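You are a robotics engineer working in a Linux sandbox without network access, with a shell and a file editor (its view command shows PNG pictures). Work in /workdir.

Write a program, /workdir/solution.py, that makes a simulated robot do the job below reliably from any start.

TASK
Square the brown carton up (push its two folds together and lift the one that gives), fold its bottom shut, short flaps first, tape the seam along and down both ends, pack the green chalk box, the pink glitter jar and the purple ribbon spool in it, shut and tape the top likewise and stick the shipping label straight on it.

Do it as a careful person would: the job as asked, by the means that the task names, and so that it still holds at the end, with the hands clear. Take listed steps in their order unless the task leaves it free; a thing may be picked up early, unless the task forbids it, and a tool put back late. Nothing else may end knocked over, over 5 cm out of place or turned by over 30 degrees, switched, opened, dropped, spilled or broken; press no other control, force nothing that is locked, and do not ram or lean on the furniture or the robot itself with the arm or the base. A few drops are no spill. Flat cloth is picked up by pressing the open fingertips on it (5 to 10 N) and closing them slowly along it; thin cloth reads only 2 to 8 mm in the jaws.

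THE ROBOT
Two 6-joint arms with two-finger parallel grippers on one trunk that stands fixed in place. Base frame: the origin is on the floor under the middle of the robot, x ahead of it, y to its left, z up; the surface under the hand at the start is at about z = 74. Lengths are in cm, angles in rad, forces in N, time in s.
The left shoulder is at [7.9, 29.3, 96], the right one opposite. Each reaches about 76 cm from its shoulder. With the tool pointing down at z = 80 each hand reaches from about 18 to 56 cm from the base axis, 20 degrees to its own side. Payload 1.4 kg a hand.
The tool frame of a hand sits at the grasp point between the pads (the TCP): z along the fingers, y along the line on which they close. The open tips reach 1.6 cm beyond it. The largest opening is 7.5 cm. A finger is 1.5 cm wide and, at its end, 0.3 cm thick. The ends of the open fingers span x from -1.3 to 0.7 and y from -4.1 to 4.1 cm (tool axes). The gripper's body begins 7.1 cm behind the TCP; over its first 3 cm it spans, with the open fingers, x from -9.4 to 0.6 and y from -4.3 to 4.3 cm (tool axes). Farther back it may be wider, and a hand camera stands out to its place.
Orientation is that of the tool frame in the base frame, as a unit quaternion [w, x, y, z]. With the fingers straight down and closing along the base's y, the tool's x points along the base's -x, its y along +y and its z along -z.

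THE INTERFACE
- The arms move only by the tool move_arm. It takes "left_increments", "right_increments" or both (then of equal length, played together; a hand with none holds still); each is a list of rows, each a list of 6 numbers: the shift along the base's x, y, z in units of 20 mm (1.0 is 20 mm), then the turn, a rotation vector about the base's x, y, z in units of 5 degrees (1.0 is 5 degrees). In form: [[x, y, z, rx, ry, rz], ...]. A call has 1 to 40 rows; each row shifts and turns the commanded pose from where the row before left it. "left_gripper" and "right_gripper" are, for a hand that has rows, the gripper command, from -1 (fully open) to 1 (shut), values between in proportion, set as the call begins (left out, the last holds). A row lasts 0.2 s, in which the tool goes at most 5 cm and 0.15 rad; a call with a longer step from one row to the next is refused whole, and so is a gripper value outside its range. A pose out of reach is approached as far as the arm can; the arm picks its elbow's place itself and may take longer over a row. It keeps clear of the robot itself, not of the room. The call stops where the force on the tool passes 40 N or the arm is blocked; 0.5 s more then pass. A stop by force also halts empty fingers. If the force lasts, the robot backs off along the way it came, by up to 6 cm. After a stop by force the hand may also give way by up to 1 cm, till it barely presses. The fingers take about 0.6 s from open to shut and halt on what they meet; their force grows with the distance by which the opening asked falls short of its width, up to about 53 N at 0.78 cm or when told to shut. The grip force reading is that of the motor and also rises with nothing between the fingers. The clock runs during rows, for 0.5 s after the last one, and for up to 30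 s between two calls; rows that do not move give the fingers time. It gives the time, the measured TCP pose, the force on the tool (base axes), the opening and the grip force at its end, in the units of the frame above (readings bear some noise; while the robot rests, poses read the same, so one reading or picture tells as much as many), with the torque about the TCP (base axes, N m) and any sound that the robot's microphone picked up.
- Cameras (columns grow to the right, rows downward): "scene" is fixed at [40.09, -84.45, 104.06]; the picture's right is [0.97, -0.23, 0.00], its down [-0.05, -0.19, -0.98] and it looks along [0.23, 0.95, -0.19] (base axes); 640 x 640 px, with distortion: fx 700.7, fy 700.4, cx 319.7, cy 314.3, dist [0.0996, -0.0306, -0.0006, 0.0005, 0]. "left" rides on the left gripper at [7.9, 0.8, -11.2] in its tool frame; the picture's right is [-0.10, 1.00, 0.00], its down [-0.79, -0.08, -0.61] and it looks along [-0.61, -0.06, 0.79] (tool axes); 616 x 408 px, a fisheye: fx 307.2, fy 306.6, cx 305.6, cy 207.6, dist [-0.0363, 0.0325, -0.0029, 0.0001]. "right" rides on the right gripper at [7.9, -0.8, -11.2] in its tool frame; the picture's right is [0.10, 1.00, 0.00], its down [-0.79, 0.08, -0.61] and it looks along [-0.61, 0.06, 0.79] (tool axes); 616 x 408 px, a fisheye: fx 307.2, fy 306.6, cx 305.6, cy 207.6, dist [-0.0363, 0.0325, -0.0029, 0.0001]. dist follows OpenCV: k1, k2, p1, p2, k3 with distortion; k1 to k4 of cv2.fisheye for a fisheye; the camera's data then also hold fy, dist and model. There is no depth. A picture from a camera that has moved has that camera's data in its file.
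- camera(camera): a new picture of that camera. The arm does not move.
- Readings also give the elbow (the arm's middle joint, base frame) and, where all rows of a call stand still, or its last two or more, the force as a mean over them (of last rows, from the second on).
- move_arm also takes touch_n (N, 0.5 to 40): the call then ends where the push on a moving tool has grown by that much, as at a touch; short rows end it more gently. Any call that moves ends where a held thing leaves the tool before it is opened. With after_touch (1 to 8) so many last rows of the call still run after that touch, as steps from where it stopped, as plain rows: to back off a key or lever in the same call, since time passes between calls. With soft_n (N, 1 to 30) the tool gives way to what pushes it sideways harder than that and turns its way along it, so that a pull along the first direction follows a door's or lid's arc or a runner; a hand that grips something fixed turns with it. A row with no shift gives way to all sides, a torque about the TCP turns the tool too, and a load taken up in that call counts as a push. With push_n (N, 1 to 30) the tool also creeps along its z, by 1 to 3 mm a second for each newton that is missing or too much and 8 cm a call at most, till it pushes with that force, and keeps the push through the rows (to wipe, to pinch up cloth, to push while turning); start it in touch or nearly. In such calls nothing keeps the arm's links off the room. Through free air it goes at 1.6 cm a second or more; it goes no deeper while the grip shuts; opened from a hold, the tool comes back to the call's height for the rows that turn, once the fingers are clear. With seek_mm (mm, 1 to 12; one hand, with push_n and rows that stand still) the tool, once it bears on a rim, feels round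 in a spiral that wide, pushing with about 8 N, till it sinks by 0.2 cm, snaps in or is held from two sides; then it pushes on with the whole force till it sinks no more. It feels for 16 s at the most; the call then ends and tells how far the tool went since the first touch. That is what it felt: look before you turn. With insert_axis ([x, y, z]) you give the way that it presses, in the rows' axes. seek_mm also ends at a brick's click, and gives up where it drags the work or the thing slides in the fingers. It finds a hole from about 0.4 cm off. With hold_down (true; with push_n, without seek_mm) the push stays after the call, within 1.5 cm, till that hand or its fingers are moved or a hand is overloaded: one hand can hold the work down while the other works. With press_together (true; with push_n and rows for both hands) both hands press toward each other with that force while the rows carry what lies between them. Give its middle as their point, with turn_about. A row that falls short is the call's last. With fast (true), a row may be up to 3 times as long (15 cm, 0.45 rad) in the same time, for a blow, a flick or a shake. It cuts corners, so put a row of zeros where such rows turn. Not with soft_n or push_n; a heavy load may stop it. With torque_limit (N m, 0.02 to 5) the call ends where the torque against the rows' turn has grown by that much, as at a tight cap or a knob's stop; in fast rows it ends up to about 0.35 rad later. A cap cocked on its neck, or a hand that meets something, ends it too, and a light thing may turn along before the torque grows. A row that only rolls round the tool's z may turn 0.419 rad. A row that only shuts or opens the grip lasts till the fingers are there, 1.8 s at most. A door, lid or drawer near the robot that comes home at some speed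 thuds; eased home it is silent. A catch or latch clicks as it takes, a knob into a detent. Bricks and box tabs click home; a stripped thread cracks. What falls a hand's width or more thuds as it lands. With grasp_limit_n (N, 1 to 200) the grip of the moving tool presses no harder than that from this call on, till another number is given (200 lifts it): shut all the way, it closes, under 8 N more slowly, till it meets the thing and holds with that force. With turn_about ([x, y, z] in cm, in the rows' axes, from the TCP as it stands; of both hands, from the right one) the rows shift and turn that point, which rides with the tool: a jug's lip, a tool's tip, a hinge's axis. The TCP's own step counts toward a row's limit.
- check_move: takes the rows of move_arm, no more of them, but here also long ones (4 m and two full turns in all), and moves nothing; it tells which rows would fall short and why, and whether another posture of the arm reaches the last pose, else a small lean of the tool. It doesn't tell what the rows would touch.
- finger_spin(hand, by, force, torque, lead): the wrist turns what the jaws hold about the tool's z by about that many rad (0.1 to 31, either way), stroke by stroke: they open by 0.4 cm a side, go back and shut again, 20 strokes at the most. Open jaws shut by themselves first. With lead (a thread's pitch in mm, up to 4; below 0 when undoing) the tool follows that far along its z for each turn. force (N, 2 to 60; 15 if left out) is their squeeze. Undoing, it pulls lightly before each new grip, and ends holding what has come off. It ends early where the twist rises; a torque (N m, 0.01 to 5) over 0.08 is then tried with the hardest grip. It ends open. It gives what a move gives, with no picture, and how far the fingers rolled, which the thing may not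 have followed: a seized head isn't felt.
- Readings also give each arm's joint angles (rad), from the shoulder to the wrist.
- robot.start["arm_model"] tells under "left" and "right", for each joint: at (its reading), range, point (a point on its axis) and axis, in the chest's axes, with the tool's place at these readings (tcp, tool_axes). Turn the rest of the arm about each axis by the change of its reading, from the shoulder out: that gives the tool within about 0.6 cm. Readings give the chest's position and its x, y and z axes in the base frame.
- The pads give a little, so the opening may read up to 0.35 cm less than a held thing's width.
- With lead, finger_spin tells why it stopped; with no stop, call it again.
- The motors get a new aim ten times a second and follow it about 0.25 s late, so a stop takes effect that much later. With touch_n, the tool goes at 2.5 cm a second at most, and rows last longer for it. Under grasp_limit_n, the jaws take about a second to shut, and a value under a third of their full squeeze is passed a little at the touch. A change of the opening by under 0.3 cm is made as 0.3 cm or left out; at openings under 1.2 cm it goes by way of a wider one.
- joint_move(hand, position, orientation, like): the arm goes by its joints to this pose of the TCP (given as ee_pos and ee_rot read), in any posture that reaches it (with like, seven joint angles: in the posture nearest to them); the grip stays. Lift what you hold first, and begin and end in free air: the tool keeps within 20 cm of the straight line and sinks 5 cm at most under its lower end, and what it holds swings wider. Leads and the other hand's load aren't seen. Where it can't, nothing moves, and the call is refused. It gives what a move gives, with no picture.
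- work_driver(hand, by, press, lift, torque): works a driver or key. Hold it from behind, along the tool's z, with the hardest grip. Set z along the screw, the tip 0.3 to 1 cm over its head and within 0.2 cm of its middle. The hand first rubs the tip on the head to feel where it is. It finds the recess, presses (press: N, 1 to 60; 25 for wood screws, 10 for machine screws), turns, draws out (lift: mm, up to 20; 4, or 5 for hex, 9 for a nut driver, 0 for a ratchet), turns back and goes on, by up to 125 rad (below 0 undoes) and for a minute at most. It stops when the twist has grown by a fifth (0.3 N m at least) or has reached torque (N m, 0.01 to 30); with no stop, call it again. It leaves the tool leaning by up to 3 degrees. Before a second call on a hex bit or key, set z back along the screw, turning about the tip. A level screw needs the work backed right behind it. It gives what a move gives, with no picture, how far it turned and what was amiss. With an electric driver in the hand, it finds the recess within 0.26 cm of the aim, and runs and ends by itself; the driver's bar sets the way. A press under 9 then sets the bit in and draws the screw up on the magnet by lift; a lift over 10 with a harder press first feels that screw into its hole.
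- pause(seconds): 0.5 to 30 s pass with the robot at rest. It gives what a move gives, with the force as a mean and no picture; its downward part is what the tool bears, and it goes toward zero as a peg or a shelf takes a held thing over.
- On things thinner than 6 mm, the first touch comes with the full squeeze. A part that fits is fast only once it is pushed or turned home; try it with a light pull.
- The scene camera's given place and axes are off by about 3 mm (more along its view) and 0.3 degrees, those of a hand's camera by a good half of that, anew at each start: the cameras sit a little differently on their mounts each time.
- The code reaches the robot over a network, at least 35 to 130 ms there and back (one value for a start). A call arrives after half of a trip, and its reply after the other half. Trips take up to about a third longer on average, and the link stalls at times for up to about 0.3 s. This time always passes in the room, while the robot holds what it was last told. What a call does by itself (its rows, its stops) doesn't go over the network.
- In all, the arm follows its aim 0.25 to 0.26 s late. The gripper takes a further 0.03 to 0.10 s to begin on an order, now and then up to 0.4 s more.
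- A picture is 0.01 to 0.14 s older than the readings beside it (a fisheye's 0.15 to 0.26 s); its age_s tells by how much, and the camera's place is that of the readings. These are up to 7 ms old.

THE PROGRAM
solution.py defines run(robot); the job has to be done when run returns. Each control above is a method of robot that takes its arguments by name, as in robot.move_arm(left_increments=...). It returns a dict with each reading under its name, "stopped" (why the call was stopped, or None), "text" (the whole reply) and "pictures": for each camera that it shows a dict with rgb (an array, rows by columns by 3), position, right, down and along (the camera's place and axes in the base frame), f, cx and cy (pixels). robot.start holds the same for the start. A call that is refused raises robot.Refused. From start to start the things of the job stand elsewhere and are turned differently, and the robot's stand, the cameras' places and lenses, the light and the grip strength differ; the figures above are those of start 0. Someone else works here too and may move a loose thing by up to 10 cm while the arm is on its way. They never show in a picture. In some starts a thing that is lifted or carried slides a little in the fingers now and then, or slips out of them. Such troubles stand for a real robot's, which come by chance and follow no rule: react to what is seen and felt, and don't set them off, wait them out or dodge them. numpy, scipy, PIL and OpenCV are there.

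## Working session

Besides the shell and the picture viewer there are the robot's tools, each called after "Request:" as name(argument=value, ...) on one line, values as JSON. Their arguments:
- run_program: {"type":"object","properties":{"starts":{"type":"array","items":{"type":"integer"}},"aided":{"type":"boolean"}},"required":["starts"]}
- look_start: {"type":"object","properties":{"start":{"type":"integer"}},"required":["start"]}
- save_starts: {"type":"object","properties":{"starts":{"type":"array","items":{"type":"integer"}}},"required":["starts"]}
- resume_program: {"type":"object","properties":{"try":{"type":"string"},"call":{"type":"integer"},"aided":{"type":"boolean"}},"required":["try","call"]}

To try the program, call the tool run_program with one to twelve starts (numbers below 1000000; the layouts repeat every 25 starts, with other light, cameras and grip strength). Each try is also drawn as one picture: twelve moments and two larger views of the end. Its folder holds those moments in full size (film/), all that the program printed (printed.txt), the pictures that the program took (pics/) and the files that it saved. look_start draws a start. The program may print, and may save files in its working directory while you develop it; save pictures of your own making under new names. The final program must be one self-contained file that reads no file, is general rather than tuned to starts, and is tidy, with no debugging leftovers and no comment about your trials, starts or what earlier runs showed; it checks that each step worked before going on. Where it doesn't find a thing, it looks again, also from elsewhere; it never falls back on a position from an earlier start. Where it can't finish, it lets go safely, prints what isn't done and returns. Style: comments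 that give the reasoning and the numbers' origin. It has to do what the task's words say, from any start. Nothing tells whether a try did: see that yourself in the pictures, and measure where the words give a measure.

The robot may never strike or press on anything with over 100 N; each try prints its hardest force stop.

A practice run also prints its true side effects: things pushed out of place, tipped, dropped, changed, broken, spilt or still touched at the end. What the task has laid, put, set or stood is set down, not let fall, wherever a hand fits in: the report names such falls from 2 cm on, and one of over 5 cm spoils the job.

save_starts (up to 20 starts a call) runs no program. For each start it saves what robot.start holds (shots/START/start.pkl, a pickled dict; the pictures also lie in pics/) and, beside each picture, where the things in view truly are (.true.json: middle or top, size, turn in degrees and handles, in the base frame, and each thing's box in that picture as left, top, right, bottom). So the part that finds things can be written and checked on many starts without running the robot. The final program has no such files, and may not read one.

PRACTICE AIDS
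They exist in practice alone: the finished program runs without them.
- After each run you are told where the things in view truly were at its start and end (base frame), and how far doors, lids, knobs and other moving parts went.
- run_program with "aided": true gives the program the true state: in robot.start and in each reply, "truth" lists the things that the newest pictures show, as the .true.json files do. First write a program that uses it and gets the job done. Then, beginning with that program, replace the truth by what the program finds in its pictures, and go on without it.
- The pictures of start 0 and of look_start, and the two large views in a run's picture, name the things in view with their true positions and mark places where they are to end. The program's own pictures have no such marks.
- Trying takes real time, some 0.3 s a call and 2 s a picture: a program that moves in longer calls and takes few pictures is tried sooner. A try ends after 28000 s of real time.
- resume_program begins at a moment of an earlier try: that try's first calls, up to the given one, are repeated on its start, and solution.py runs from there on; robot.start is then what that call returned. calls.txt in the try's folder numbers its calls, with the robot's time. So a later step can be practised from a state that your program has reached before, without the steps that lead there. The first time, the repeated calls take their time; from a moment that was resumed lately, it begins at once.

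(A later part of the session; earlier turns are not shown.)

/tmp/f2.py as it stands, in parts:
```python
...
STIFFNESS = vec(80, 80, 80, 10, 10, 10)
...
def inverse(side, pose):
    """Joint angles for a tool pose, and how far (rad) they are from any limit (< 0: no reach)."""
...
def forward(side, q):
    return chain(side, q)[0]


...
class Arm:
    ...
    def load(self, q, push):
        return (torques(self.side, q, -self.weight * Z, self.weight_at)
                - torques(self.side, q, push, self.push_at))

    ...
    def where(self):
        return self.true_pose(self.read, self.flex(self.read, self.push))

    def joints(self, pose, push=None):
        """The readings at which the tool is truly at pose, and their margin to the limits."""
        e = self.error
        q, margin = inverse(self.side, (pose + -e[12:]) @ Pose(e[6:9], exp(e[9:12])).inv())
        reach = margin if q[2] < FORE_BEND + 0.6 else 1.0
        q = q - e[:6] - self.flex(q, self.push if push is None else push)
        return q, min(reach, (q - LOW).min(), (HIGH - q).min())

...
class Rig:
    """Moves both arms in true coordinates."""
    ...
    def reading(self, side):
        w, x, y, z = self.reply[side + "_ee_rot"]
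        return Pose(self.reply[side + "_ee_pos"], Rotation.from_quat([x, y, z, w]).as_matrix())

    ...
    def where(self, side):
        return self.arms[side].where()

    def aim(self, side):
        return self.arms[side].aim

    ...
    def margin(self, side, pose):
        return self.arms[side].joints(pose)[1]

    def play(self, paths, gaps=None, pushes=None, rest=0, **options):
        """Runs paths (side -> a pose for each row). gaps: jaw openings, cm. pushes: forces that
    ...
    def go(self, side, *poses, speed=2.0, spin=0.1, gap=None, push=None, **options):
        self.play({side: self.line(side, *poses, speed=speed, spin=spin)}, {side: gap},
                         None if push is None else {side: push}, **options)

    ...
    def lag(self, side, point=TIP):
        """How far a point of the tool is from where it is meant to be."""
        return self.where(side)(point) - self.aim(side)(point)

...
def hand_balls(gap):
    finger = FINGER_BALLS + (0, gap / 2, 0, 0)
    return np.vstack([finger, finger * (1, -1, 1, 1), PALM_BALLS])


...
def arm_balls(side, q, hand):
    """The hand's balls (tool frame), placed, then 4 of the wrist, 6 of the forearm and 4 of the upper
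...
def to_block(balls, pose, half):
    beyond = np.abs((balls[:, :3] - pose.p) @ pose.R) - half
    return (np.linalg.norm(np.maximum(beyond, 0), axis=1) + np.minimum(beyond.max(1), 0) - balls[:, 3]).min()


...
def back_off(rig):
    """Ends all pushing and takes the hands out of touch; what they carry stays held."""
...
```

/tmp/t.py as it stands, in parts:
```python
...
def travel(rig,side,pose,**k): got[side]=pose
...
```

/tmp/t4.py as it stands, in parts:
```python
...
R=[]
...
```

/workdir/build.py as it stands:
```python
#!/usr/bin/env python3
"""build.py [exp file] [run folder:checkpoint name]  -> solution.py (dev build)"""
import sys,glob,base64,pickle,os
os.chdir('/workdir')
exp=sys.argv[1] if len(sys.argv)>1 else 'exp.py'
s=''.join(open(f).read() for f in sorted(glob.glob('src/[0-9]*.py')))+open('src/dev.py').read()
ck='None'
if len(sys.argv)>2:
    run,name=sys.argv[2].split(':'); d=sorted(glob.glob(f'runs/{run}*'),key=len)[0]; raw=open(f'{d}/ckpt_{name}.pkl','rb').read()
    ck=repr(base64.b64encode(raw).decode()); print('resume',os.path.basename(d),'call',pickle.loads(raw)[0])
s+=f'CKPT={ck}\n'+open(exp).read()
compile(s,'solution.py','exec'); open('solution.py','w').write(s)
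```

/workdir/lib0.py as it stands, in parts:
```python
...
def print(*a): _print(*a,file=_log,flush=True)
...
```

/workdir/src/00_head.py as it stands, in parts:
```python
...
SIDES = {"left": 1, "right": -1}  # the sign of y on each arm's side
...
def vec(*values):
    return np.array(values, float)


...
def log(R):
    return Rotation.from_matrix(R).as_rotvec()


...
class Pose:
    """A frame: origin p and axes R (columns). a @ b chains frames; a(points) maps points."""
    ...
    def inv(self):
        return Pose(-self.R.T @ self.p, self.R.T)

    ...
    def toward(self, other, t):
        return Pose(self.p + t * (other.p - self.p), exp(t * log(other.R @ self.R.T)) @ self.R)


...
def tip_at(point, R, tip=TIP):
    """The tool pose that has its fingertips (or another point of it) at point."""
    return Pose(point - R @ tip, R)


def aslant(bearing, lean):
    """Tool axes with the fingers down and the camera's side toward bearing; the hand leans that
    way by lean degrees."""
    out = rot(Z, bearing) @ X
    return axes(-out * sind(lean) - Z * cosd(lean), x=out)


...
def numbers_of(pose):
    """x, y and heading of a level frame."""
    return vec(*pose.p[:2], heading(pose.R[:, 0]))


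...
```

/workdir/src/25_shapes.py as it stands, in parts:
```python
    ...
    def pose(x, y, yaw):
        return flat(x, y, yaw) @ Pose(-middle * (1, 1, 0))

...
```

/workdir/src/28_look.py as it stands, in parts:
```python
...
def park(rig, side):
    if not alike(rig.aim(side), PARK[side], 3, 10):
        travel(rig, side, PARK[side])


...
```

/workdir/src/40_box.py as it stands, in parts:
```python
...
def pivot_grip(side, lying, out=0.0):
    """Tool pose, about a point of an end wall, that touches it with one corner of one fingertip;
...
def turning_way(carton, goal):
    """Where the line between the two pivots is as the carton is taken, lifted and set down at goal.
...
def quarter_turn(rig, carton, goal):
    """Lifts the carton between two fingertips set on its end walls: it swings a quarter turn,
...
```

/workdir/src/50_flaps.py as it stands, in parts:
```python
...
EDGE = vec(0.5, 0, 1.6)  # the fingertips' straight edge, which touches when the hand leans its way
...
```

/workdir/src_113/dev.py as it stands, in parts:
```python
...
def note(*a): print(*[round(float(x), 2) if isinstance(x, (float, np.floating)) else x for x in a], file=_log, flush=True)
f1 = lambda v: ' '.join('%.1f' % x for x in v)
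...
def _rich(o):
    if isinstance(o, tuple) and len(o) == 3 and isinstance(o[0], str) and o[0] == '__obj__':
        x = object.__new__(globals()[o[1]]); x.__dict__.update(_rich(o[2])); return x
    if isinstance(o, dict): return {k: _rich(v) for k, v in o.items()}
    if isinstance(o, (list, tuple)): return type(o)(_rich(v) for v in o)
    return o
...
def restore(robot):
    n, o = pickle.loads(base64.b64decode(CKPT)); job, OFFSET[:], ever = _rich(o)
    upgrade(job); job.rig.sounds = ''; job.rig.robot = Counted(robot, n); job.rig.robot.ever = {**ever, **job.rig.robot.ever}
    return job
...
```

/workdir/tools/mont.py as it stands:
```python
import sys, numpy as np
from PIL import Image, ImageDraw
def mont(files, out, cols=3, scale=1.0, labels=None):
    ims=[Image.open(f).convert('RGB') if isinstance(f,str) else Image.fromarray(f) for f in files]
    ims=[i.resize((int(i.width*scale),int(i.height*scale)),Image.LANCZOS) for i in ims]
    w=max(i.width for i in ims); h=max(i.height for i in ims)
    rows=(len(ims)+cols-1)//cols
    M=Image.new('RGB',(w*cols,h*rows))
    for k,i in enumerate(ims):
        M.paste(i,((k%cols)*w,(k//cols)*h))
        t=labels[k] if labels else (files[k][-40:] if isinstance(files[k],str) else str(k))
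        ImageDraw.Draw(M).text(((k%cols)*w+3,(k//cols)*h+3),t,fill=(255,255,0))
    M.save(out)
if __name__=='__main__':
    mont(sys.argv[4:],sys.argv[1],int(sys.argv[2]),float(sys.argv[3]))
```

```bash
cd /workdir; grep -B5 -A6 "STOP 361" runs/109_start161/log.txt | cut -c1-200; cat > /tmp/t2.py <<'E'
exec(open('/workdir/tools/dev.py').read())
np.set_printoptions(precision=3,suppress=True)
for run in ['115_start211','115_start200']+[os.path.basename(d) for d in sorted(glob.glob('/workdir/runs/109_*'))]:
    f=f'/workdir/runs/{run}/ckpt_6.pkl'
    if not os.path.exists(f): continue
    job,off,ever=_rich(pickle.load(open(f,'rb'))[1]); rig=job.rig; c=job.carton
    halfway=job.works[0]@Pose(-3*Y)
    first,high,over,last=turning_way(c,halfway)
    out=[]
    for side,g in SIDES.items():
        arm=rig.arms[side]; P=over@pivot_grip(side,False,-0.3); push=6*(0.08*Z-g*over.R[:,0])
        q,m=arm.joints(P,push); dq=-arm.load(q,push)/STIFFNESS
        cmd=forward(side,q+dq); 
        B=arm_balls(side,inverse(side,P)[0],hand_balls(4))
        out.append(f"{side[0]} q {q.round(2)} dq {dq.round(2)} d {np.linalg.norm(cmd.p-forward(side,q).p):.1f} feeder {min(to_block(B,*rig.room[n]) for n in ('feeder','label')):.1f}")
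    print(run,numbers_of(job.works[0]),out[0])
E
python3 /tmp/t2.py
```

```text
===== 6 turn it over
  confirm [ 0.3 -0.2  0.7] 0.94 0.93
  #358 z 85.6 box 0.1 -4.6 0.5 yaw 0 tilt -180 l in box 11.2 -8.4 2.8 lag 0.1 -0.1 -0.2 r in box -10.3 -4.7 0.8 lag -0.1 0.0 -0.3
  #359 z 85.6 box 0.2 -4.6 0.6 yaw 0 tilt -180 l in box 11.3 -8.2 2.9 lag 0.1 -0.3 -0.3 r in box -10.2 -4.8 0.9 lag -0.0 0.1 -0.2
  #360 z 91.8 box -0.6 -1.3 -6.0 yaw -1 tilt 95 l in box 11.4 -5.0 4.5 lag 0.3 -0.5 -1.2 r in box -10.2 -4.5 0.7 lag 0.1 -0.1 0.0
  STOP 361 stopped in row 12 (left hand): the arm was blocked (hand on something outside); the commanded pose is now the measured one
TROUBLE stopped in row 12 (left hand): the arm was blocked (hand on something outside); the commanded pose is now the measured one ['quarter_turn:carry(over, 0.8)', 'carry:rig.play({side: [rig.aim(sid
  catch up 368 left False [ 0.3 -0.4  0.7] [ 0.9 -1.5  0.3]
  #375 SEE 51.4 -14.6 134.2 L sh -2 (0 0 5 0) q 0.96 | err 0.1 -0.1 0.0 1 wall 89.6 B 90,90,90,90 T 0,0,1,1
  confirm [ 0.2 -0.   0.3] 0.97 0.95
  #379 z 81.3 box 0.2 -3.6 0.0 yaw 1 tilt 90 l in box 10.2 0.2 3.5 lag 0.3 0.1 -0.2 r in box -10.2 0.5 4.0 lag -0.0 0.3 -0.4
  #380 z 81.3 box 0.2 -3.6 0.1 yaw 1 tilt 90 l in box 10.3 0.4 3.4 lag 0.4 -0.1 -0.3 r in box -10.2 0.5 4.0 lag -0.0 0.3 -0.4
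115_start211 [ 46.5 -16.  137. ] l q [ 0.97  0.3   2.14 -0.45  1.76 -0.42] dq [-0.   -0.01 -0.02 -0.09 -0.   -0.01] d 3.6 feeder 18.2
109_start150 [ 46.5 -13.  137. ] l q [ 0.93  0.22  2.28 -0.49  1.71 -0.51] dq [-0.   -0.01 -0.02 -0.09 -0.   -0.01] d 3.7 feeder 22.4
109_start151 [ 46.5 -14.5 137. ] l q [ 0.9   0.31  2.18 -0.41  1.68 -0.44] dq [-0.   -0.01 -0.03 -0.1  -0.   -0.01] d 4.1 feeder 28.9
109_start156 [ 46.5 -13.  137. ] l q [ 0.91  0.25  2.25 -0.42  1.75 -0.47] dq [-0.   -0.01 -0.03 -0.1  -0.01 -0.01] d 4.0 feeder 14.2
109_start160 [ 45.5 -13.  134. ] l q [ 0.9   0.22  2.28 -0.47  1.7  -0.54] dq [-0.   -0.01 -0.03 -0.1  -0.01 -0.01] d 3.8 feeder 22.2
109_start161 [ 46.5 -16.  137. ] l q [ 0.98  0.31  2.14 -0.46  1.76 -0.42] dq [-0.   -0.01 -0.02 -0.09 -0.   -0.01] d 3.6 feeder 18.3
109_start165 [ 46.5 -13.  137. ] l q [ 0.89  0.26  2.23 -0.41  1.72 -0.5 ] dq [-0.   -0.01 -0.03 -0.1  -0.01 -0.01] d 4.0 feeder 16.2
109_start166 [ 46.5 -14.5 137. ] l q [ 0.95  0.29  2.21 -0.48  1.74 -0.47] dq [-0.   -0.01 -0.02 -0.09 -0.   -0.01] d 3.7 feeder 25.1
109_start167 [ 46.5 -13.  137. ] l q [ 0.91  0.27  2.23 -0.46  1.68 -0.43] dq [-0.   -0.01 -0.03 -0.1  -0.   -0.01] d 3.9 feeder 22.2
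109_start168 [ 46.5 -13.  137. ] l q [ 0.91  0.21  2.28 -0.49  1.68 -0.44] dq [-0.   -0.01 -0.02 -0.09 -0.   -0.01] d 3.7 feeder 16.1
109_start170 [ 46.5 -13.  137. ] l q [ 0.92  0.22  2.29 -0.45  1.73 -0.45] dq [-0.   -0.01 -0.03 -0.1  -0.   -0.01] d 3.9 feeder 23.2
109_start171 [ 46.5 -13.  137. ] l q [ 0.93  0.25  2.27 -0.5   1.75 -0.45] dq [-0.   -0.01 -0.03 -0.09 -0.01 -0.01] d 3.7 feeder 20.7
109_start174 [ 46.5 -16.  137. ] l q [ 0.94  0.33  2.13 -0.36  1.73 -0.49] dq [-0.   -0.01 -0.03 -0.1  -0.   -0.01] d 4.0 feeder 13.9
```

View /workdir/runs/121_start211/film.png

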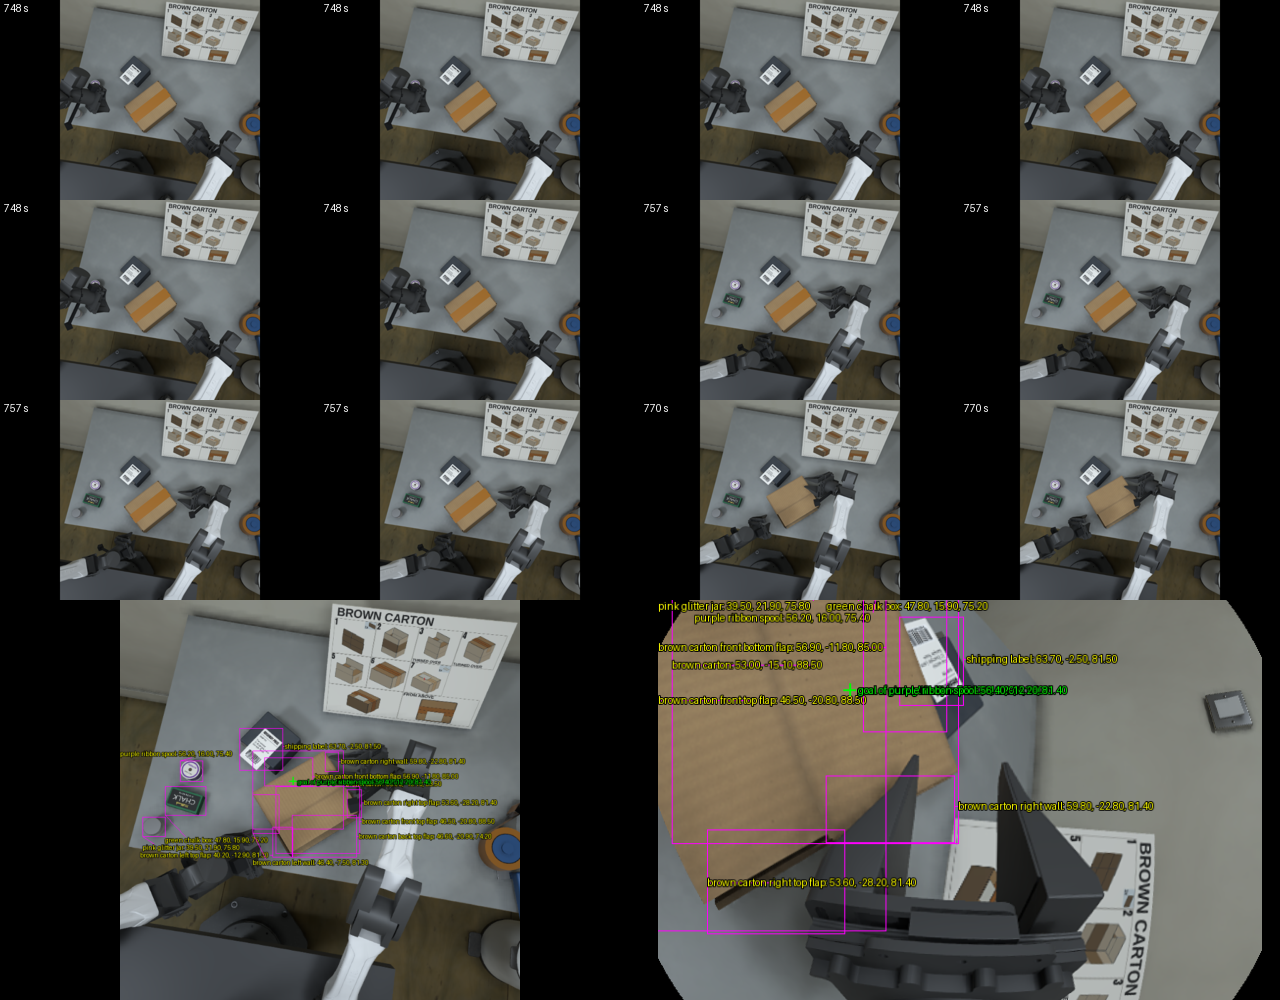

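```bash
cd /workdir; cat > exp.py <<'E'
def experiment(robot):
    job=restore(robot); rig=job.rig
    park(rig,'right')
    for lean,slide_ in ((45,0),(65,0),(65,1),(30,0)):
        R=aslant(0,lean)
        spot=vec(45,-42,74) 
        side='right'
        R=aslant(175,lean)
        P=tip_at(vec(46+lean/10,-42,74),R,EDGE)
        note('lean',lean,rig.margin(side,P))
        try:
            travel(rig,side,P+4*Z,gap=0); rig.go(side,P,speed=0.5)
            for k,F in enumerate(np.arange(5,22,0.5)):
                rig.play({side:[P+slide_*(k%2)*t*3*Y for t in np.linspace(0,1,6)] if k%2 else [P+slide_*(k>0)*(1-t)*3*Y for t in np.linspace(0,1,6)]},pushes={side:-F*Z})
                a=rig.arms[side]; r=rig.reading(side)
                note('  F',F,'d %.2f'%np.linalg.norm(a.told.p-r.p),'ang %.2f'%np.linalg.norm(log(a.told.R@r.R.T)),(inverse(side,a.told)[0]-a.read).round(3).tolist())
        except Trouble as e: note('   ->',str(e)[:90])
        back_off(rig)
E
./build.py exp.py 115_start211:6; grep -E "^35[5-8] " runs/118_start211/calls.txt
```

```text
resume 115_start211 call 350
355 761.1 s move_arm
356 766.2 s move_arm
357 769.3 s move_arm
358 773.5 s move_arm
```

Request:
resume_program(try="115_start211", call=350)

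```text
start 211: the program ran to its end; ended at 897 s after 83 calls; force stops 2, the hardest at 43 N; side effects: none; picture: runs/122_start211/film.png
truly, at the start (base frame, cm): brown carton middle [51.3, -29.6, 74.2], turned -106.0 degrees; green chalk box middle [47.2, 1.6, 75.2], turned 97.0 degrees; brown carton inside top [47.0, -28.4, 81.3], turned -106.0 degrees; pink glitter jar middle [37.7, -6.1, 75.8], turned -144.0 degrees; purple ribbon spool middle [56.2, 16.0, 75.4], turned -109.0 degrees; shipping label middle [63.7, -2.5, 81.5], turned -122.0 degrees; brown carton left bottom flap middle [44.2, -24.4, 74.8], turned to 0.0 degrees (shut 90.0, open 0.0); brown carton front bottom flap middle [43.0, -27.2, 74.2], turned to 0.0 degrees (shut 90.0, open 0.0); brown carton back bottom flap middle [39.1, -40.6, 75.1], turned to 0.0 degrees (shut 90.0, open 0.0); brown carton left wall middle [52.2, -26.7, 74.8], turned to 2.0 degrees (shut 90.0, open 0.0); brown carton right bottom flap middle [38.7, -43.6, 74.4], turned to -0.0 degrees (shut 90.0, open 0.0); brown carton back wall middle [47.4, -43.0, 75.1], turned to 178.0 degrees (shut 90.0, open 0.0); brown carton left top flap middle [60.1, -29.0, 74.8], turned to 0.0 degrees (shut 90.0, open 0.0); brown carton front top flap middle [59.6, -32.0, 74.2], turned to 0.0 degrees (shut 90.0, open 0.0); brown carton back top flap middle [55.7, -45.4, 75.1], turned to 0.0 degrees (shut 90.0, open 0.0); label feeder middle [66.5, -4.3, 77.7], turned -122.0 degrees
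truly, at the end (base frame, cm): brown carton middle [42.6, -21.9, 86.1], turned -42.0 degrees; green chalk box middle [47.8, 15.9, 75.2], turned 82.0 degrees; brown carton inside top [47.3, -16.6, 90.6], turned -42.0 degrees; pink glitter jar middle [39.5, 21.9, 75.8], turned -124.0 degrees; purple ribbon spool middle [56.2, 16.0, 75.4], turned -109.0 degrees; shipping label middle [63.7, -2.5, 81.5], turned -122.0 degrees; brown carton left bottom flap middle [42.5, -12.2, 90.8], turned to 90.0 degrees (shut 90.0, open 0.0); brown carton left wall middle [39.8, -9.8, 86.1], turned to 89.3 degrees (shut 90.0, open 0.0); brown carton back bottom flap middle [49.9, -14.0, 91.2], turned to 90.2 degrees (shut 90.0, open 0.0); brown carton right top flap middle [55.0, -23.4, 77.9], turned to 0.0 degrees (shut 90.0, open 0.0); brown carton front top flap middle [42.6, -21.9, 77.5], turned to 1.1 degrees (shut 90.0, open 0.0); brown carton right wall middle [55.0, -23.4, 86.1], turned to 89.3 degrees (shut 90.0, open 0.0); brown carton front bottom flap middle [44.9, -19.3, 91.2], turned to 90.3 degrees (shut 90.0, open 0.0); brown carton back wall middle [52.3, -11.3, 86.1], turned to 90.7 degrees (shut 90.0, open 0.0); brown carton right bottom flap middle [52.4, -21.0, 90.8], turned to 90.0 degrees (shut 90.0, open 0.0); brown carton left top flap middle [39.8, -9.8, 77.9], turned to -0.0 degrees (shut 90.0, open 0.0)
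truly, parts that move: brown carton left bottom flap turns from 90 (shut) to 0 (open) degrees: 0 at the start, 0 to 90 on the way, 90 at the end; brown carton front bottom flap turns from 90 (shut) to 0 (open) degrees: 0 at the start, 0 to 90.3 on the way, 90.3 at the end; brown carton back bottom flap turns from 90 (shut) to 0 (open) degrees: 0 at the start, 0 to 90.2 on the way, 90.2 at the end; brown carton left wall turns from 90 (shut) to 0 (open) degrees: 2 at the start, 2 to 89.3 on the way, 89.3 at the end; brown carton right bottom flap turns from 90 (shut) to 0 (open) degrees: -0 at the start, -0 to 90 on the way, 90 at the end; brown carton back wall turns from 90 (shut) to 0 (open) degrees: 178 at the start, 90.7 to 178 on the way, 90.7 at the end; brown carton left top flap turns from 90 (shut) to 0 (open) degrees: 0 at the start, 0 to 0 on the way, -0 at the end; brown carton front top flap turns from 90 (shut) to 0 (open) degrees: 0 at the start, 0 to 1.1 on the way, 1.1 at the end
```

```bash
cd /workdir; grep -v ERR runs/122_start211/log.txt | grep -B3 -E "STOP|lean" | cut -c1-200
```

```text
lean 45 0.91
--
  F 14.0 d 12.48 ang 0.40 [0.001, 0.101, 0.047, 0.247, 0.024, 0.006]
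  F 14.5 d 12.94 ang 0.41 [0.001, 0.104, 0.051, 0.252, 0.025, 0.006]
  F 15.0 d 13.13 ang 0.42 [0.0, 0.108, 0.049, 0.258, 0.024, 0.007]
  STOP 375 stopped in row 6 (right hand): the arm was blocked (hand on something outside); the commanded pose is now the measured one
   -> stopped in row 6 (right hand): the arm was blocked (hand on something outside); the comman
lean 65 0.37
  catch up 382 right False [-1.4  0.4 -1.4] [ 1.   3.8 -0.1]
  STOP 384 stopped in row 8 (right hand): the force on the tool passed its limit at 43 N (the readings are from after the stop); the commanded pose is 
   -> stopped in row 8 (right hand): the force on the tool passed its limit at 43 N (the reading
lean 65 0.37
  STOP 390 stopped in row 8 (right hand): the force on the tool passed its limit at 41 N (the readings are from after the stop); the commanded pose is 
   -> stopped in row 8 (right hand): the force on the tool passed its limit at 41 N (the reading
lean 30 1.0
```

```bash
cd /workdir; cat > exp.py <<'E'
def experiment(robot):
    job=restore(robot); rig,carton=job.rig,job.carton
    halfway=job.works[0]@Pose(-3*Y)
    send=Rig.send
    def send3(self,told,gaps=None,**o):
        try: send(self,told,gaps,**o)
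        finally:
            for s in told:
                note('   ',self.robot.n,len(told[s]),s,'err',(inverse(s,told[s][-1])[0]-self.arms[s].read).round(2).tolist(),'q',self.arms[s].read.round(2).tolist(),'F',self.reply[s+'_wrist_force'],'at',f1(halfway.inv()(self.where(s).p)))
            note(self.reply['text'][:300] if self.reply['stopped'] else '')
    Rig.send=send3
    for k in range(3):
        first,high,over,last=turning_way(carton,halfway)
        try: quarter_turn(rig,carton,halfway)
        except Trouble as e: note('T',e)
        break
E
./build.py exp.py 115_start211:6
```

```text
resume 115_start211 call 350
```

Request:
resume_program(try="115_start211", call=350, aided=true)

```text
start 211: the program ran to its end; ended at 770 s after 7 calls; force stops 0; side effects: none; picture: runs/123_start211/film.png
truly, at the start (base frame, cm): brown carton middle [51.3, -29.6, 74.2], turned -106.0 degrees; green chalk box middle [47.2, 1.6, 75.2], turned 97.0 degrees; brown carton inside top [47.0, -28.4, 81.3], turned -106.0 degrees; pink glitter jar middle [37.7, -6.1, 75.8], turned -144.0 degrees; purple ribbon spool middle [56.2, 16.0, 75.4], turned -109.0 degrees; shipping label middle [63.7, -2.5, 81.5], turned -122.0 degrees; brown carton left bottom flap middle [44.2, -24.4, 74.8], turned to 0.0 degrees (shut 90.0, open 0.0); brown carton front bottom flap middle [43.0, -27.2, 74.2], turned to 0.0 degrees (shut 90.0, open 0.0); brown carton back bottom flap middle [39.1, -40.6, 75.1], turned to 0.0 degrees (shut 90.0, open 0.0); brown carton left wall middle [52.2, -26.7, 74.8], turned to 2.0 degrees (shut 90.0, open 0.0); brown carton right bottom flap middle [38.7, -43.6, 74.4], turned to -0.0 degrees (shut 90.0, open 0.0);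 brown carton back wall middle [47.4, -43.0, 75.1], turned to 178.0 degrees (shut 90.0, open 0.0); brown carton left top flap middle [60.1, -29.0, 74.8], turned to 0.0 degrees (shut 90.0, open 0.0); brown carton front top flap middle [59.6, -32.0, 74.2], turned to 0.0 degrees (shut 90.0, open 0.0); brown carton back top flap middle [55.7, -45.4, 75.1], turned to 0.0 degrees (shut 90.0, open 0.0); label feeder middle [66.5, -4.3, 77.7], turned -122.0 degrees
truly, at the end (base frame, cm): brown carton middle [52.2, -15.5, 88.5], turned -50.0 degrees; green chalk box middle [47.8, 15.9, 75.2], turned 82.0 degrees; brown carton inside top [55.7, -12.6, 81.4], turned -50.0 degrees; pink glitter jar middle [39.5, 21.9, 75.8], turned -124.0 degrees; purple ribbon spool middle [56.2, 16.0, 75.4], turned -109.0 degrees; shipping label middle [63.7, -2.5, 81.5], turned -122.0 degrees; brown carton left top flap middle [39.4, -12.9, 81.3], turned to 0.0 degrees (shut 90.0, open 0.0); brown carton left wall middle [45.8, -7.7, 81.3], turned to 89.3 degrees (shut 90.0, open 0.0); brown carton right wall middle [58.8, -23.4, 81.4], turned to 89.3 degrees (shut 90.0, open 0.0); brown carton front top flap middle [45.6, -21.0, 88.5], turned to 1.1 degrees (shut 90.0, open 0.0); brown carton front bottom flap middle [56.1, -12.2, 85.0], turned to 90.3 degrees (shut 90.0, open 0.0); brown carton left bottom flap middle [51.7, -7.4, 81.4], turned to 89.9 degrees (shut 90.0, open 0.0); brown carton right top flap middle [52.4, -28.6, 81.4], turned to 0.0 degrees (shut 90.0, open 0.0); brown carton back bottom flap middle [56.2, -12.3, 77.7], turned to 90.2 degrees (shut 90.0, open 0.0); brown carton back top flap middle [45.7, -21.1, 74.3], turned to 1.2 degrees (shut 90.0, open 0.0);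 brown carton back wall middle [52.3, -15.6, 74.2], turned to 90.7 degrees (shut 90.0, open 0.0)
truly, parts that move: brown carton left bottom flap turns from 90 (shut) to 0 (open) degrees: 0 at the start, 0 to 90 on the way, 89.9 at the end; brown carton front bottom flap turns from 90 (shut) to 0 (open) degrees: 0 at the start, 0 to 90.3 on the way, 90.3 at the end; brown carton back bottom flap turns from 90 (shut) to 0 (open) degrees: 0 at the start, 0 to 90.2 on the way, 90.2 at the end; brown carton left wall turns from 90 (shut) to 0 (open) degrees: 2 at the start, 2 to 89.3 on the way, 89.3 at the end; brown carton right bottom flap turns from 90 (shut) to 0 (open) degrees: -0 at the start, -0 to 90 on the way, 89.9 at the end; brown carton back wall turns from 90 (shut) to 0 (open) degrees: 178 at the start, 90.7 to 178 on the way, 90.7 at the end; brown carton left top flap turns from 90 (shut) to 0 (open) degrees: 0 at the start, 0 to 0 on the way, 0 at the end; brown carton front top flap turns from 90 (shut) to 0 (open) degrees: 0 at the start, 0 to 1.1 on the way, 1.1 at the end
```

```bash
cd /workdir; cut -c1-330 runs/123_start211/log.txt | grep -v '^$'
```

```text
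    351 17 left err [-0.01, 0.02, -0.01, 0.0, -0.0, -0.01] q [1.2, 0.44, 2.27, -0.67, 1.97, -0.3] F [-0.9, 4.6, 2.2] at 16.4 9.2 10.2
    352 19 right err [0.01, 0.0, -0.0, -0.0, -0.01, 0.01] q [-0.34, 1.02, 1.18, 0.85, 0.49, 0.73] F [-1.0, 1.1, 0.4] at -15.1 8.1 12.7
  confirm [-0.   0.   1.1] 0.95 0.95
    354 9 left err [-0.01, 0.02, -0.02, 0.02, -0.01, -0.01] q [1.15, 0.52, 2.12, -0.62, 1.93, -0.32] F [-2.1, 3.5, 0.8] at 12.7 9.1 10.3
    354 9 right err [0.01, -0.04, 0.03, -0.02, 0.01, 0.01] q [-0.31, 0.9, 1.41, 0.66, 0.49, 0.81] F [4.5, -3.5, -1.7] at -12.6 7.9 12.9
  #354 z 85.6 box 0.4 -4.4 0.5 yaw 1 tilt -180 l in box 11.2 -8.3 2.7 lag 0.2 0.1 -0.0 r in box -10.6 -4.7 1.1 lag -0.3 0.2 -0.5
    355 3 left err [-0.01, -0.01, -0.05, -0.09, -0.01, -0.01] q [1.15, 0.52, 2.12, -0.62, 1.93, -0.33] F [-4.5, 1.3, -1.5] at 12.7 8.8 10.3
    355 3 right err [0.04, -0.02, 0.04, 0.07, -0.05, 0.01] q [-0.31, 0.9, 1.41, 0.67, 0.49, 0.8] F [7.2, -6.7, -2.2] at -12.5 7.9 13.0
  #355 z 85.6 box 0.3 -4.5 0.6 yaw 0 tilt 180 l in box 11.1 -8.1 2.8 lag 0.2 -0.3 -0.1 r in box -10.6 -4.7 1.1 lag -0.3 0.2 -0.5
    356 22 left err [-0.01, -0.03, -0.04, -0.07, -0.01, -0.01] q [1.14, 0.38, 2.05, -0.39, 1.93, -0.32] F [-3.7, 4.0, -4.0] at 12.8 8.6 15.5
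    356 22 right err [0.03, -0.03, 0.01, 0.09, -0.05, -0.0] q [-0.31, 0.79, 1.34, 0.84, 0.49, 0.81] F [3.2, -3.3, -1.6] at -12.5 7.7 19.3
  #356 z 91.8 box -0.4 -0.7 -6.2 yaw -1 tilt 90 l in box 11.3 -4.5 4.5 lag 0.3 -0.4 -1.1 r in box -10.6 -4.4 0.6 lag -0.2 -0.0 -0.4
  STOP 357 stopped in row 12 (left hand): the arm was blocked (hand on something outside); the commanded pose is now the measured one
    357 12 left err [-0.01, -0.03, -0.02, -0.14, -0.03, -0.03] q [0.96, 0.31, 2.15, -0.41, 1.78, -0.41] F [1.1, -0.1, -0.3] at 13.4 1.4 15.1
    357 12 right err [0.04, 0.01, 0.01, 0.07, -0.05, 0.01] q [-0.17, 0.86, 1.21, 0.64, 0.52, 1.07] F [1.6, 0.5, 0.0] at -12.3 0.2 19.9
clock: 769.7
left_ee_pos: [37.97, -7.2, 91.34]
left_ee_rot: [0.517, 0.498, 0.693, -0.057]
left_wrist_force: [1.1, -0.1, -0.3]
left_ft_torque: [0.07, 0.11, 0.01]
left_finger_gap: 4.0
left_grasp_force: 0.0
left_joint angles: [0.965, 0.309, 0.0, 2.155, -0.407, 1.777, -0.405]
left_elbow: [11.7, 21.8, 12
T stopped in row 12 (left hand): the arm was blocked (hand on something outside); the commanded pose is now the measured one
```

```bash
cd /workdir; cat > exp.py <<'E'
def experiment(robot):
    job=restore(robot); rig,carton=job.rig,job.carton
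    goal=job.works[0]@Pose(-3*Y)
    (first, high, over, last), lying = turning_way(carton, goal), carton.lying
    def carry(pose, speed, squeeze=6.0, rest=0):
        ends = {side: pose @ pivot_grip(side, lying, -0.3) for side in SIDES}
        count = int(np.linalg.norm(ends["left"].p - rig.aim("left").p) / speed) + 3
        rig.play({side: [rig.aim(side).toward(ends[side], (k + 1) / count) for k in range(count)] for side in SIDES},
                 pushes={side: squeeze * (0.08 * Z - g * pose.R[:, 0]) for side, g in SIDES.items()}, rest=rest)
        s='left'; a=rig.arms[s]; r=rig.reading(s)
        note(rig.robot.n,count,rest,'err',(inverse(s,a.told)[0]-a.read).round(3).tolist(),'d',f1(a.told.p-r.p),'%.2f'%np.linalg.norm(a.told.p-r.p),'lag',f1(rig.lag(s)))
    for side in SIDES:
        travel(rig, side, first @ pivot_grip(side, lying, 3), gap=4.0)
    carry(first, 0.5, 0); carry(first, 0.5); carry(high, 0.4, rest=4)
    for rest in (3,3,3,0,0,0):
        carry(over,0.8,rest=rest); carry(high,0.8,rest=3)
    for sq in (6.5,7,7.5,8,9):
        carry(over,0.8,sq,rest=3); carry(high,0.8,sq,rest=3)
E
./build.py exp.py 115_start211:6
```

```text
resume 115_start211 call 350
```

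Request:
resume_program(try="115_start211", call=350)

```text
start 211: the program ran to its end; ended at 770 s after 6 calls; force stops 0; side effects: none; picture: runs/124_start211/film.png
truly, at the start (base frame, cm): brown carton middle [51.3, -29.6, 74.2], turned -106.0 degrees; green chalk box middle [47.2, 1.6, 75.2], turned 97.0 degrees; brown carton inside top [47.0, -28.4, 81.3], turned -106.0 degrees; pink glitter jar middle [37.7, -6.1, 75.8], turned -144.0 degrees; purple ribbon spool middle [56.2, 16.0, 75.4], turned -109.0 degrees; shipping label middle [63.7, -2.5, 81.5], turned -122.0 degrees; brown carton left bottom flap middle [44.2, -24.4, 74.8], turned to 0.0 degrees (shut 90.0, open 0.0); brown carton front bottom flap middle [43.0, -27.2, 74.2], turned to 0.0 degrees (shut 90.0, open 0.0); brown carton back bottom flap middle [39.1, -40.6, 75.1], turned to 0.0 degrees (shut 90.0, open 0.0); brown carton left wall middle [52.2, -26.7, 74.8], turned to 2.0 degrees (shut 90.0, open 0.0); brown carton right bottom flap middle [38.7, -43.6, 74.4], turned to -0.0 degrees (shut 90.0, open 0.0); brown carton back wall middle [47.4, -43.0, 75.1], turned to 178.0 degrees (shut 90.0, open 0.0); brown carton left top flap middle [60.1, -29.0, 74.8], turned to 0.0 degrees (shut 90.0, open 0.0); brown carton front top flap middle [59.6, -32.0, 74.2], turned to 0.0 degrees (shut 90.0, open 0.0); brown carton back top flap middle [55.7, -45.4, 75.1], turned to 0.0 degrees (shut 90.0, open 0.0); label feeder middle [66.5, -4.3, 77.7], turned -122.0 degrees
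truly, at the end (base frame, cm): brown carton middle [51.6, -15.1, 88.5], turned -48.0 degrees; green chalk box middle [47.8, 15.9, 75.2], turned 82.0 degrees; brown carton inside top [54.9, -12.1, 81.4], turned -48.0 degrees; pink glitter jar middle [39.5, 21.9, 75.8], turned -124.0 degrees; purple ribbon spool middle [56.2, 16.0, 75.4], turned -109.0 degrees; shipping label middle [63.7, -2.5, 81.5], turned -122.0 degrees; brown carton left wall middle [44.8, -7.6, 81.3], turned to 89.3 degrees (shut 90.0, open 0.0); brown carton left top flap middle [38.7, -13.1, 81.3], turned to -0.0 degrees (shut 90.0, open 0.0); brown carton right wall middle [58.5, -22.7, 81.4], turned to 89.3 degrees (shut 90.0, open 0.0); brown carton left bottom flap middle [50.7, -7.1, 81.4], turned to 89.9 degrees (shut 90.0, open 0.0); brown carton front top flap middle [45.2, -20.9, 88.5], turned to 1.1 degrees (shut 90.0, open 0.0); brown carton front bottom flap middle [55.4, -11.7, 85.0], turned to 90.2 degrees (shut 90.0, open 0.0); brown carton right top flap middle [52.4, -28.2, 81.4], turned to 0.0 degrees (shut 90.0, open 0.0); brown carton back bottom flap middle [55.5, -11.8, 77.7], turned to 90.2 degrees (shut 90.0, open 0.0); brown carton back wall middle [51.7, -15.2, 74.2], turned to 90.7 degrees (shut 90.0, open 0.0); brown carton back top flap middle [45.3, -21.0, 74.2], turned to 1.2 degrees (shut 90.0, open 0.0)
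truly, parts that move: brown carton left bottom flap turns from 90 (shut) to 0 (open) degrees: 0 at the start, 0 to 90 on the way, 89.9 at the end; brown carton front bottom flap turns from 90 (shut) to 0 (open) degrees: 0 at the start, 0 to 90.3 on the way, 90.2 at the end; brown carton back bottom flap turns from 90 (shut) to 0 (open) degrees: 0 at the start, 0 to 90.2 on the way, 90.2 at the end; brown carton left wall turns from 90 (shut) to 0 (open) degrees: 2 at the start, 2 to 89.3 on the way, 89.3 at the end; brown carton right bottom flap turns from 90 (shut) to 0 (open) degrees: -0 at the start, -0 to 90 on the way, 89.9 at the end; brown carton back wall turns from 90 (shut) to 0 (open) degrees: 178 at the start, 90.7 to 178 on the way, 90.7 at the end; brown carton left top flap turns from 90 (shut) to 0 (open) degrees: 0 at the start, 0 to 0 on the way, -0 at the end; brown carton front top flap turns from 90 (shut) to 0 (open) degrees: 0 at the start, 0 to 1.1 on the way, 1.1 at the end
```

```bash
cd /workdir; cut -c1-230 runs/124_start211/log.txt | grep -v '^$'
```

```text
353 9 0 err [-0.009, 0.017, -0.015, 0.014, -0.013, -0.011] d 0.3 -0.0 -0.5 0.64 lag -0.2 -0.0 0.0
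354 3 0 err [-0.014, -0.008, -0.044, -0.094, -0.011, -0.013] d 1.6 -2.0 3.8 4.60 lag 0.0 0.3 -0.1
355 18 4 err [-0.009, -0.03, -0.041, -0.073, -0.005, -0.013] d 1.2 -1.6 4.6 5.00 lag 0.1 0.4 -0.8
  STOP 356 stopped in row 15 (left hand): the arm was blocked (hand on something outside); the commanded pose is now the measured one
CRASH Halted('stopped in row 15 (left hand): the arm was blocked (hand on something outside); the commanded pose is now the measured one')
TROUBLE stopped in row 15 (left hand): the arm was blocked (hand on something outside); the commanded pose is now the measured one ['carry:rig.play({side: [rig.aim(side).toward(en']
```

```bash
cd /workdir; python3 - <<'E'
s=open('exp.py').read()
s=s[:s.index("    for rest in (3,3")]+'''    for sq in (6.5,7,7.5,8,6):
        carry(high,0.8,sq,rest=1)
    for t in np.linspace(0,1,8)[1:]: carry(high.toward(over,t),0.8,rest=1)
    for sq in (6.5,7,7.5,8,9,10,11,12):
        carry(over,0.8,sq,rest=1)
'''
open('exp.py','w').write(s)
E
./build.py exp.py 115_start211:6
```

```text
resume 115_start211 call 350
```

Request:
resume_program(try="115_start211", call=350)

```text
start 211: the program ran to its end; ended at 782 s after 15 calls; force stops 0; side effects: none; picture: runs/125_start211/film.png
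truly, at the start (base frame, cm): brown carton middle [51.3, -29.6, 74.2], turned -106.0 degrees; green chalk box middle [47.2, 1.6, 75.2], turned 97.0 degrees; brown carton inside top [47.0, -28.4, 81.3], turned -106.0 degrees; pink glitter jar middle [37.7, -6.1, 75.8], turned -144.0 degrees; purple ribbon spool middle [56.2, 16.0, 75.4], turned -109.0 degrees; shipping label middle [63.7, -2.5, 81.5], turned -122.0 degrees; brown carton left bottom flap middle [44.2, -24.4, 74.8], turned to 0.0 degrees (shut 90.0, open 0.0); brown carton front bottom flap middle [43.0, -27.2, 74.2], turned to 0.0 degrees (shut 90.0, open 0.0); brown carton back bottom flap middle [39.1, -40.6, 75.1], turned to 0.0 degrees (shut 90.0, open 0.0); brown carton left wall middle [52.2, -26.7, 74.8], turned to 2.0 degrees (shut 90.0, open 0.0); brown carton right bottom flap middle [38.7, -43.6, 74.4], turned to -0.0 degrees (shut 90.0, open 0.0); brown carton back wall middle [47.4, -43.0, 75.1], turned to 178.0 degrees (shut 90.0, open 0.0); brown carton left top flap middle [60.1, -29.0, 74.8], turned to 0.0 degrees (shut 90.0, open 0.0); brown carton front top flap middle [59.6, -32.0, 74.2], turned to 0.0 degrees (shut 90.0, open 0.0); brown carton back top flap middle [55.7, -45.4, 75.1], turned to 0.0 degrees (shut 90.0, open 0.0); label feeder middle [66.5, -4.3, 77.7], turned -122.0 degrees
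truly, at the end (base frame, cm): brown carton middle [50.5, -16.8, 88.5], turned -50.0 degrees; green chalk box middle [47.8, 15.9, 75.2], turned 82.0 degrees; pink glitter jar middle [39.5, 21.9, 75.8], turned -124.0 degrees; purple ribbon spool middle [56.2, 16.0, 75.4], turned -109.0 degrees; shipping label middle [63.7, -2.5, 81.5], turned -122.0 degrees; brown carton left top flap middle [37.7, -14.4, 81.3], turned to -0.0 degrees (shut 90.0, open 0.0); brown carton left wall middle [44.0, -9.1, 81.3], turned to 89.3 degrees (shut 90.0, open 0.0); brown carton right wall middle [57.2, -24.6, 81.3], turned to 89.3 degrees (shut 90.0, open 0.0); brown carton front top flap middle [44.0, -22.4, 88.5], turned to 1.1 degrees (shut 90.0, open 0.0); brown carton front bottom flap middle [54.4, -13.5, 85.0], turned to 90.2 degrees (shut 90.0, open 0.0); brown carton left bottom flap middle [49.9, -8.8, 81.4], turned to 89.9 degrees (shut 90.0, open 0.0); brown carton right top flap middle [50.9, -29.9, 81.4], turned to 0.0 degrees (shut 90.0, open 0.0); brown carton back bottom flap middle [54.5, -13.6, 77.7], turned to 90.1 degrees (shut 90.0, open 0.0); brown carton back top flap middle [44.1, -22.5, 74.3], turned to 1.3 degrees (shut 90.0, open 0.0); brown carton back wall middle [50.6, -16.9, 74.2], turned to 90.7 degrees (shut 90.0, open 0.0); label feeder middle [66.5, -4.3, 77.7], turned -122.0 degrees
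truly, parts that move: brown carton left bottom flap turns from 90 (shut) to 0 (open) degrees: 0 at the start, 0 to 90 on the way, 89.9 at the end; brown carton front bottom flap turns from 90 (shut) to 0 (open) degrees: 0 at the start, 0 to 90.3 on the way, 90.2 at the end; brown carton back bottom flap turns from 90 (shut) to 0 (open) degrees: 0 at the start, 0 to 90.2 on the way, 90.1 at the end; brown carton left wall turns from 90 (shut) to 0 (open) degrees: 2 at the start, 2 to 89.3 on the way, 89.3 at the end; brown carton right bottom flap turns from 90 (shut) to 0 (open) degrees: -0 at the start, -0 to 90 on the way, 89.9 at the end; brown carton back wall turns from 90 (shut) to 0 (open) degrees: 178 at the start, 90.7 to 178 on the way, 90.7 at the end; brown carton left top flap turns from 90 (shut) to 0 (open) degrees: 0 at the start, 0 to 0 on the way, -0 at the end; brown carton front top flap turns from 90 (shut) to 0 (open) degrees: 0 at the start, 0 to 1.1 on the way, 1.1 at the end
```

```bash
cd /workdir; cut -c1-230 runs/125_start211/log.txt | grep -v '^$'
```

```text
353 9 0 err [-0.009, 0.016, -0.017, 0.016, -0.014, -0.01] d 0.4 -0.1 -0.5 0.58 lag -0.2 0.0 -0.1
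354 3 0 err [-0.012, -0.008, -0.045, -0.094, -0.01, -0.01] d 1.5 -2.1 3.9 4.64 lag 0.1 0.4 -0.1
355 18 4 err [-0.01, -0.032, -0.044, -0.068, -0.012, -0.008] d 1.2 -1.7 4.6 5.09 lag 0.2 0.5 -0.9
356 3 1 err [-0.011, -0.031, -0.038, -0.096, -0.013, -0.007] d 1.3 -1.8 4.9 5.40 lag 0.1 0.5 -0.8
357 3 1 err [-0.01, -0.03, -0.041, -0.107, -0.008, -0.009] d 1.4 -2.0 5.2 5.77 lag 0.2 0.5 -0.8
358 3 1 err [-0.012, -0.031, -0.041, -0.122, -0.01, -0.016] d 1.5 -2.1 5.6 6.15 lag 0.1 0.5 -0.8
  ERR 359 left [-0.013, -0.031, -0.042, -0.133] carry
359 3 1 err [-0.013, -0.031, -0.042, -0.133, -0.012, -0.016] d 1.6 -2.2 5.9 6.49 lag 0.2 0.6 -0.8
360 3 1 err [-0.006, -0.026, -0.03, -0.084, -0.011, -0.015] d 1.0 -1.6 4.1 4.51 lag 0.2 0.5 -0.7
361 4 1 err [-0.014, -0.03, -0.017, -0.098, -0.019, -0.021] d 1.2 -1.3 4.1 4.46 lag -0.0 0.3 -0.7
362 4 1 err [-0.014, -0.029, -0.018, -0.105, -0.02, -0.027] d 1.3 -1.4 4.2 4.62 lag -0.1 0.4 -0.8
363 4 1 err [-0.013, -0.028, -0.017, -0.106, -0.021, -0.022] d 1.3 -1.4 4.2 4.56 lag -0.1 0.4 -0.7
364 4 1 err [-0.012, -0.032, -0.012, -0.114, -0.023, -0.023] d 1.2 -1.4 4.3 4.69 lag -0.1 0.4 -0.8
  STOP 365 stopped in row 5 (left hand): the arm was blocked (hand on something outside); the commanded pose is now the measured one
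CRASH Halted('stopped in row 5 (left hand): the arm was blocked (hand on something outside); the commanded pose is now the measured one')
TROUBLE stopped in row 5 (left hand): the arm was blocked (hand on something outside); the commanded pose is now the measured one ['carry:rig.play({side: [rig.aim(side).toward(en']
```

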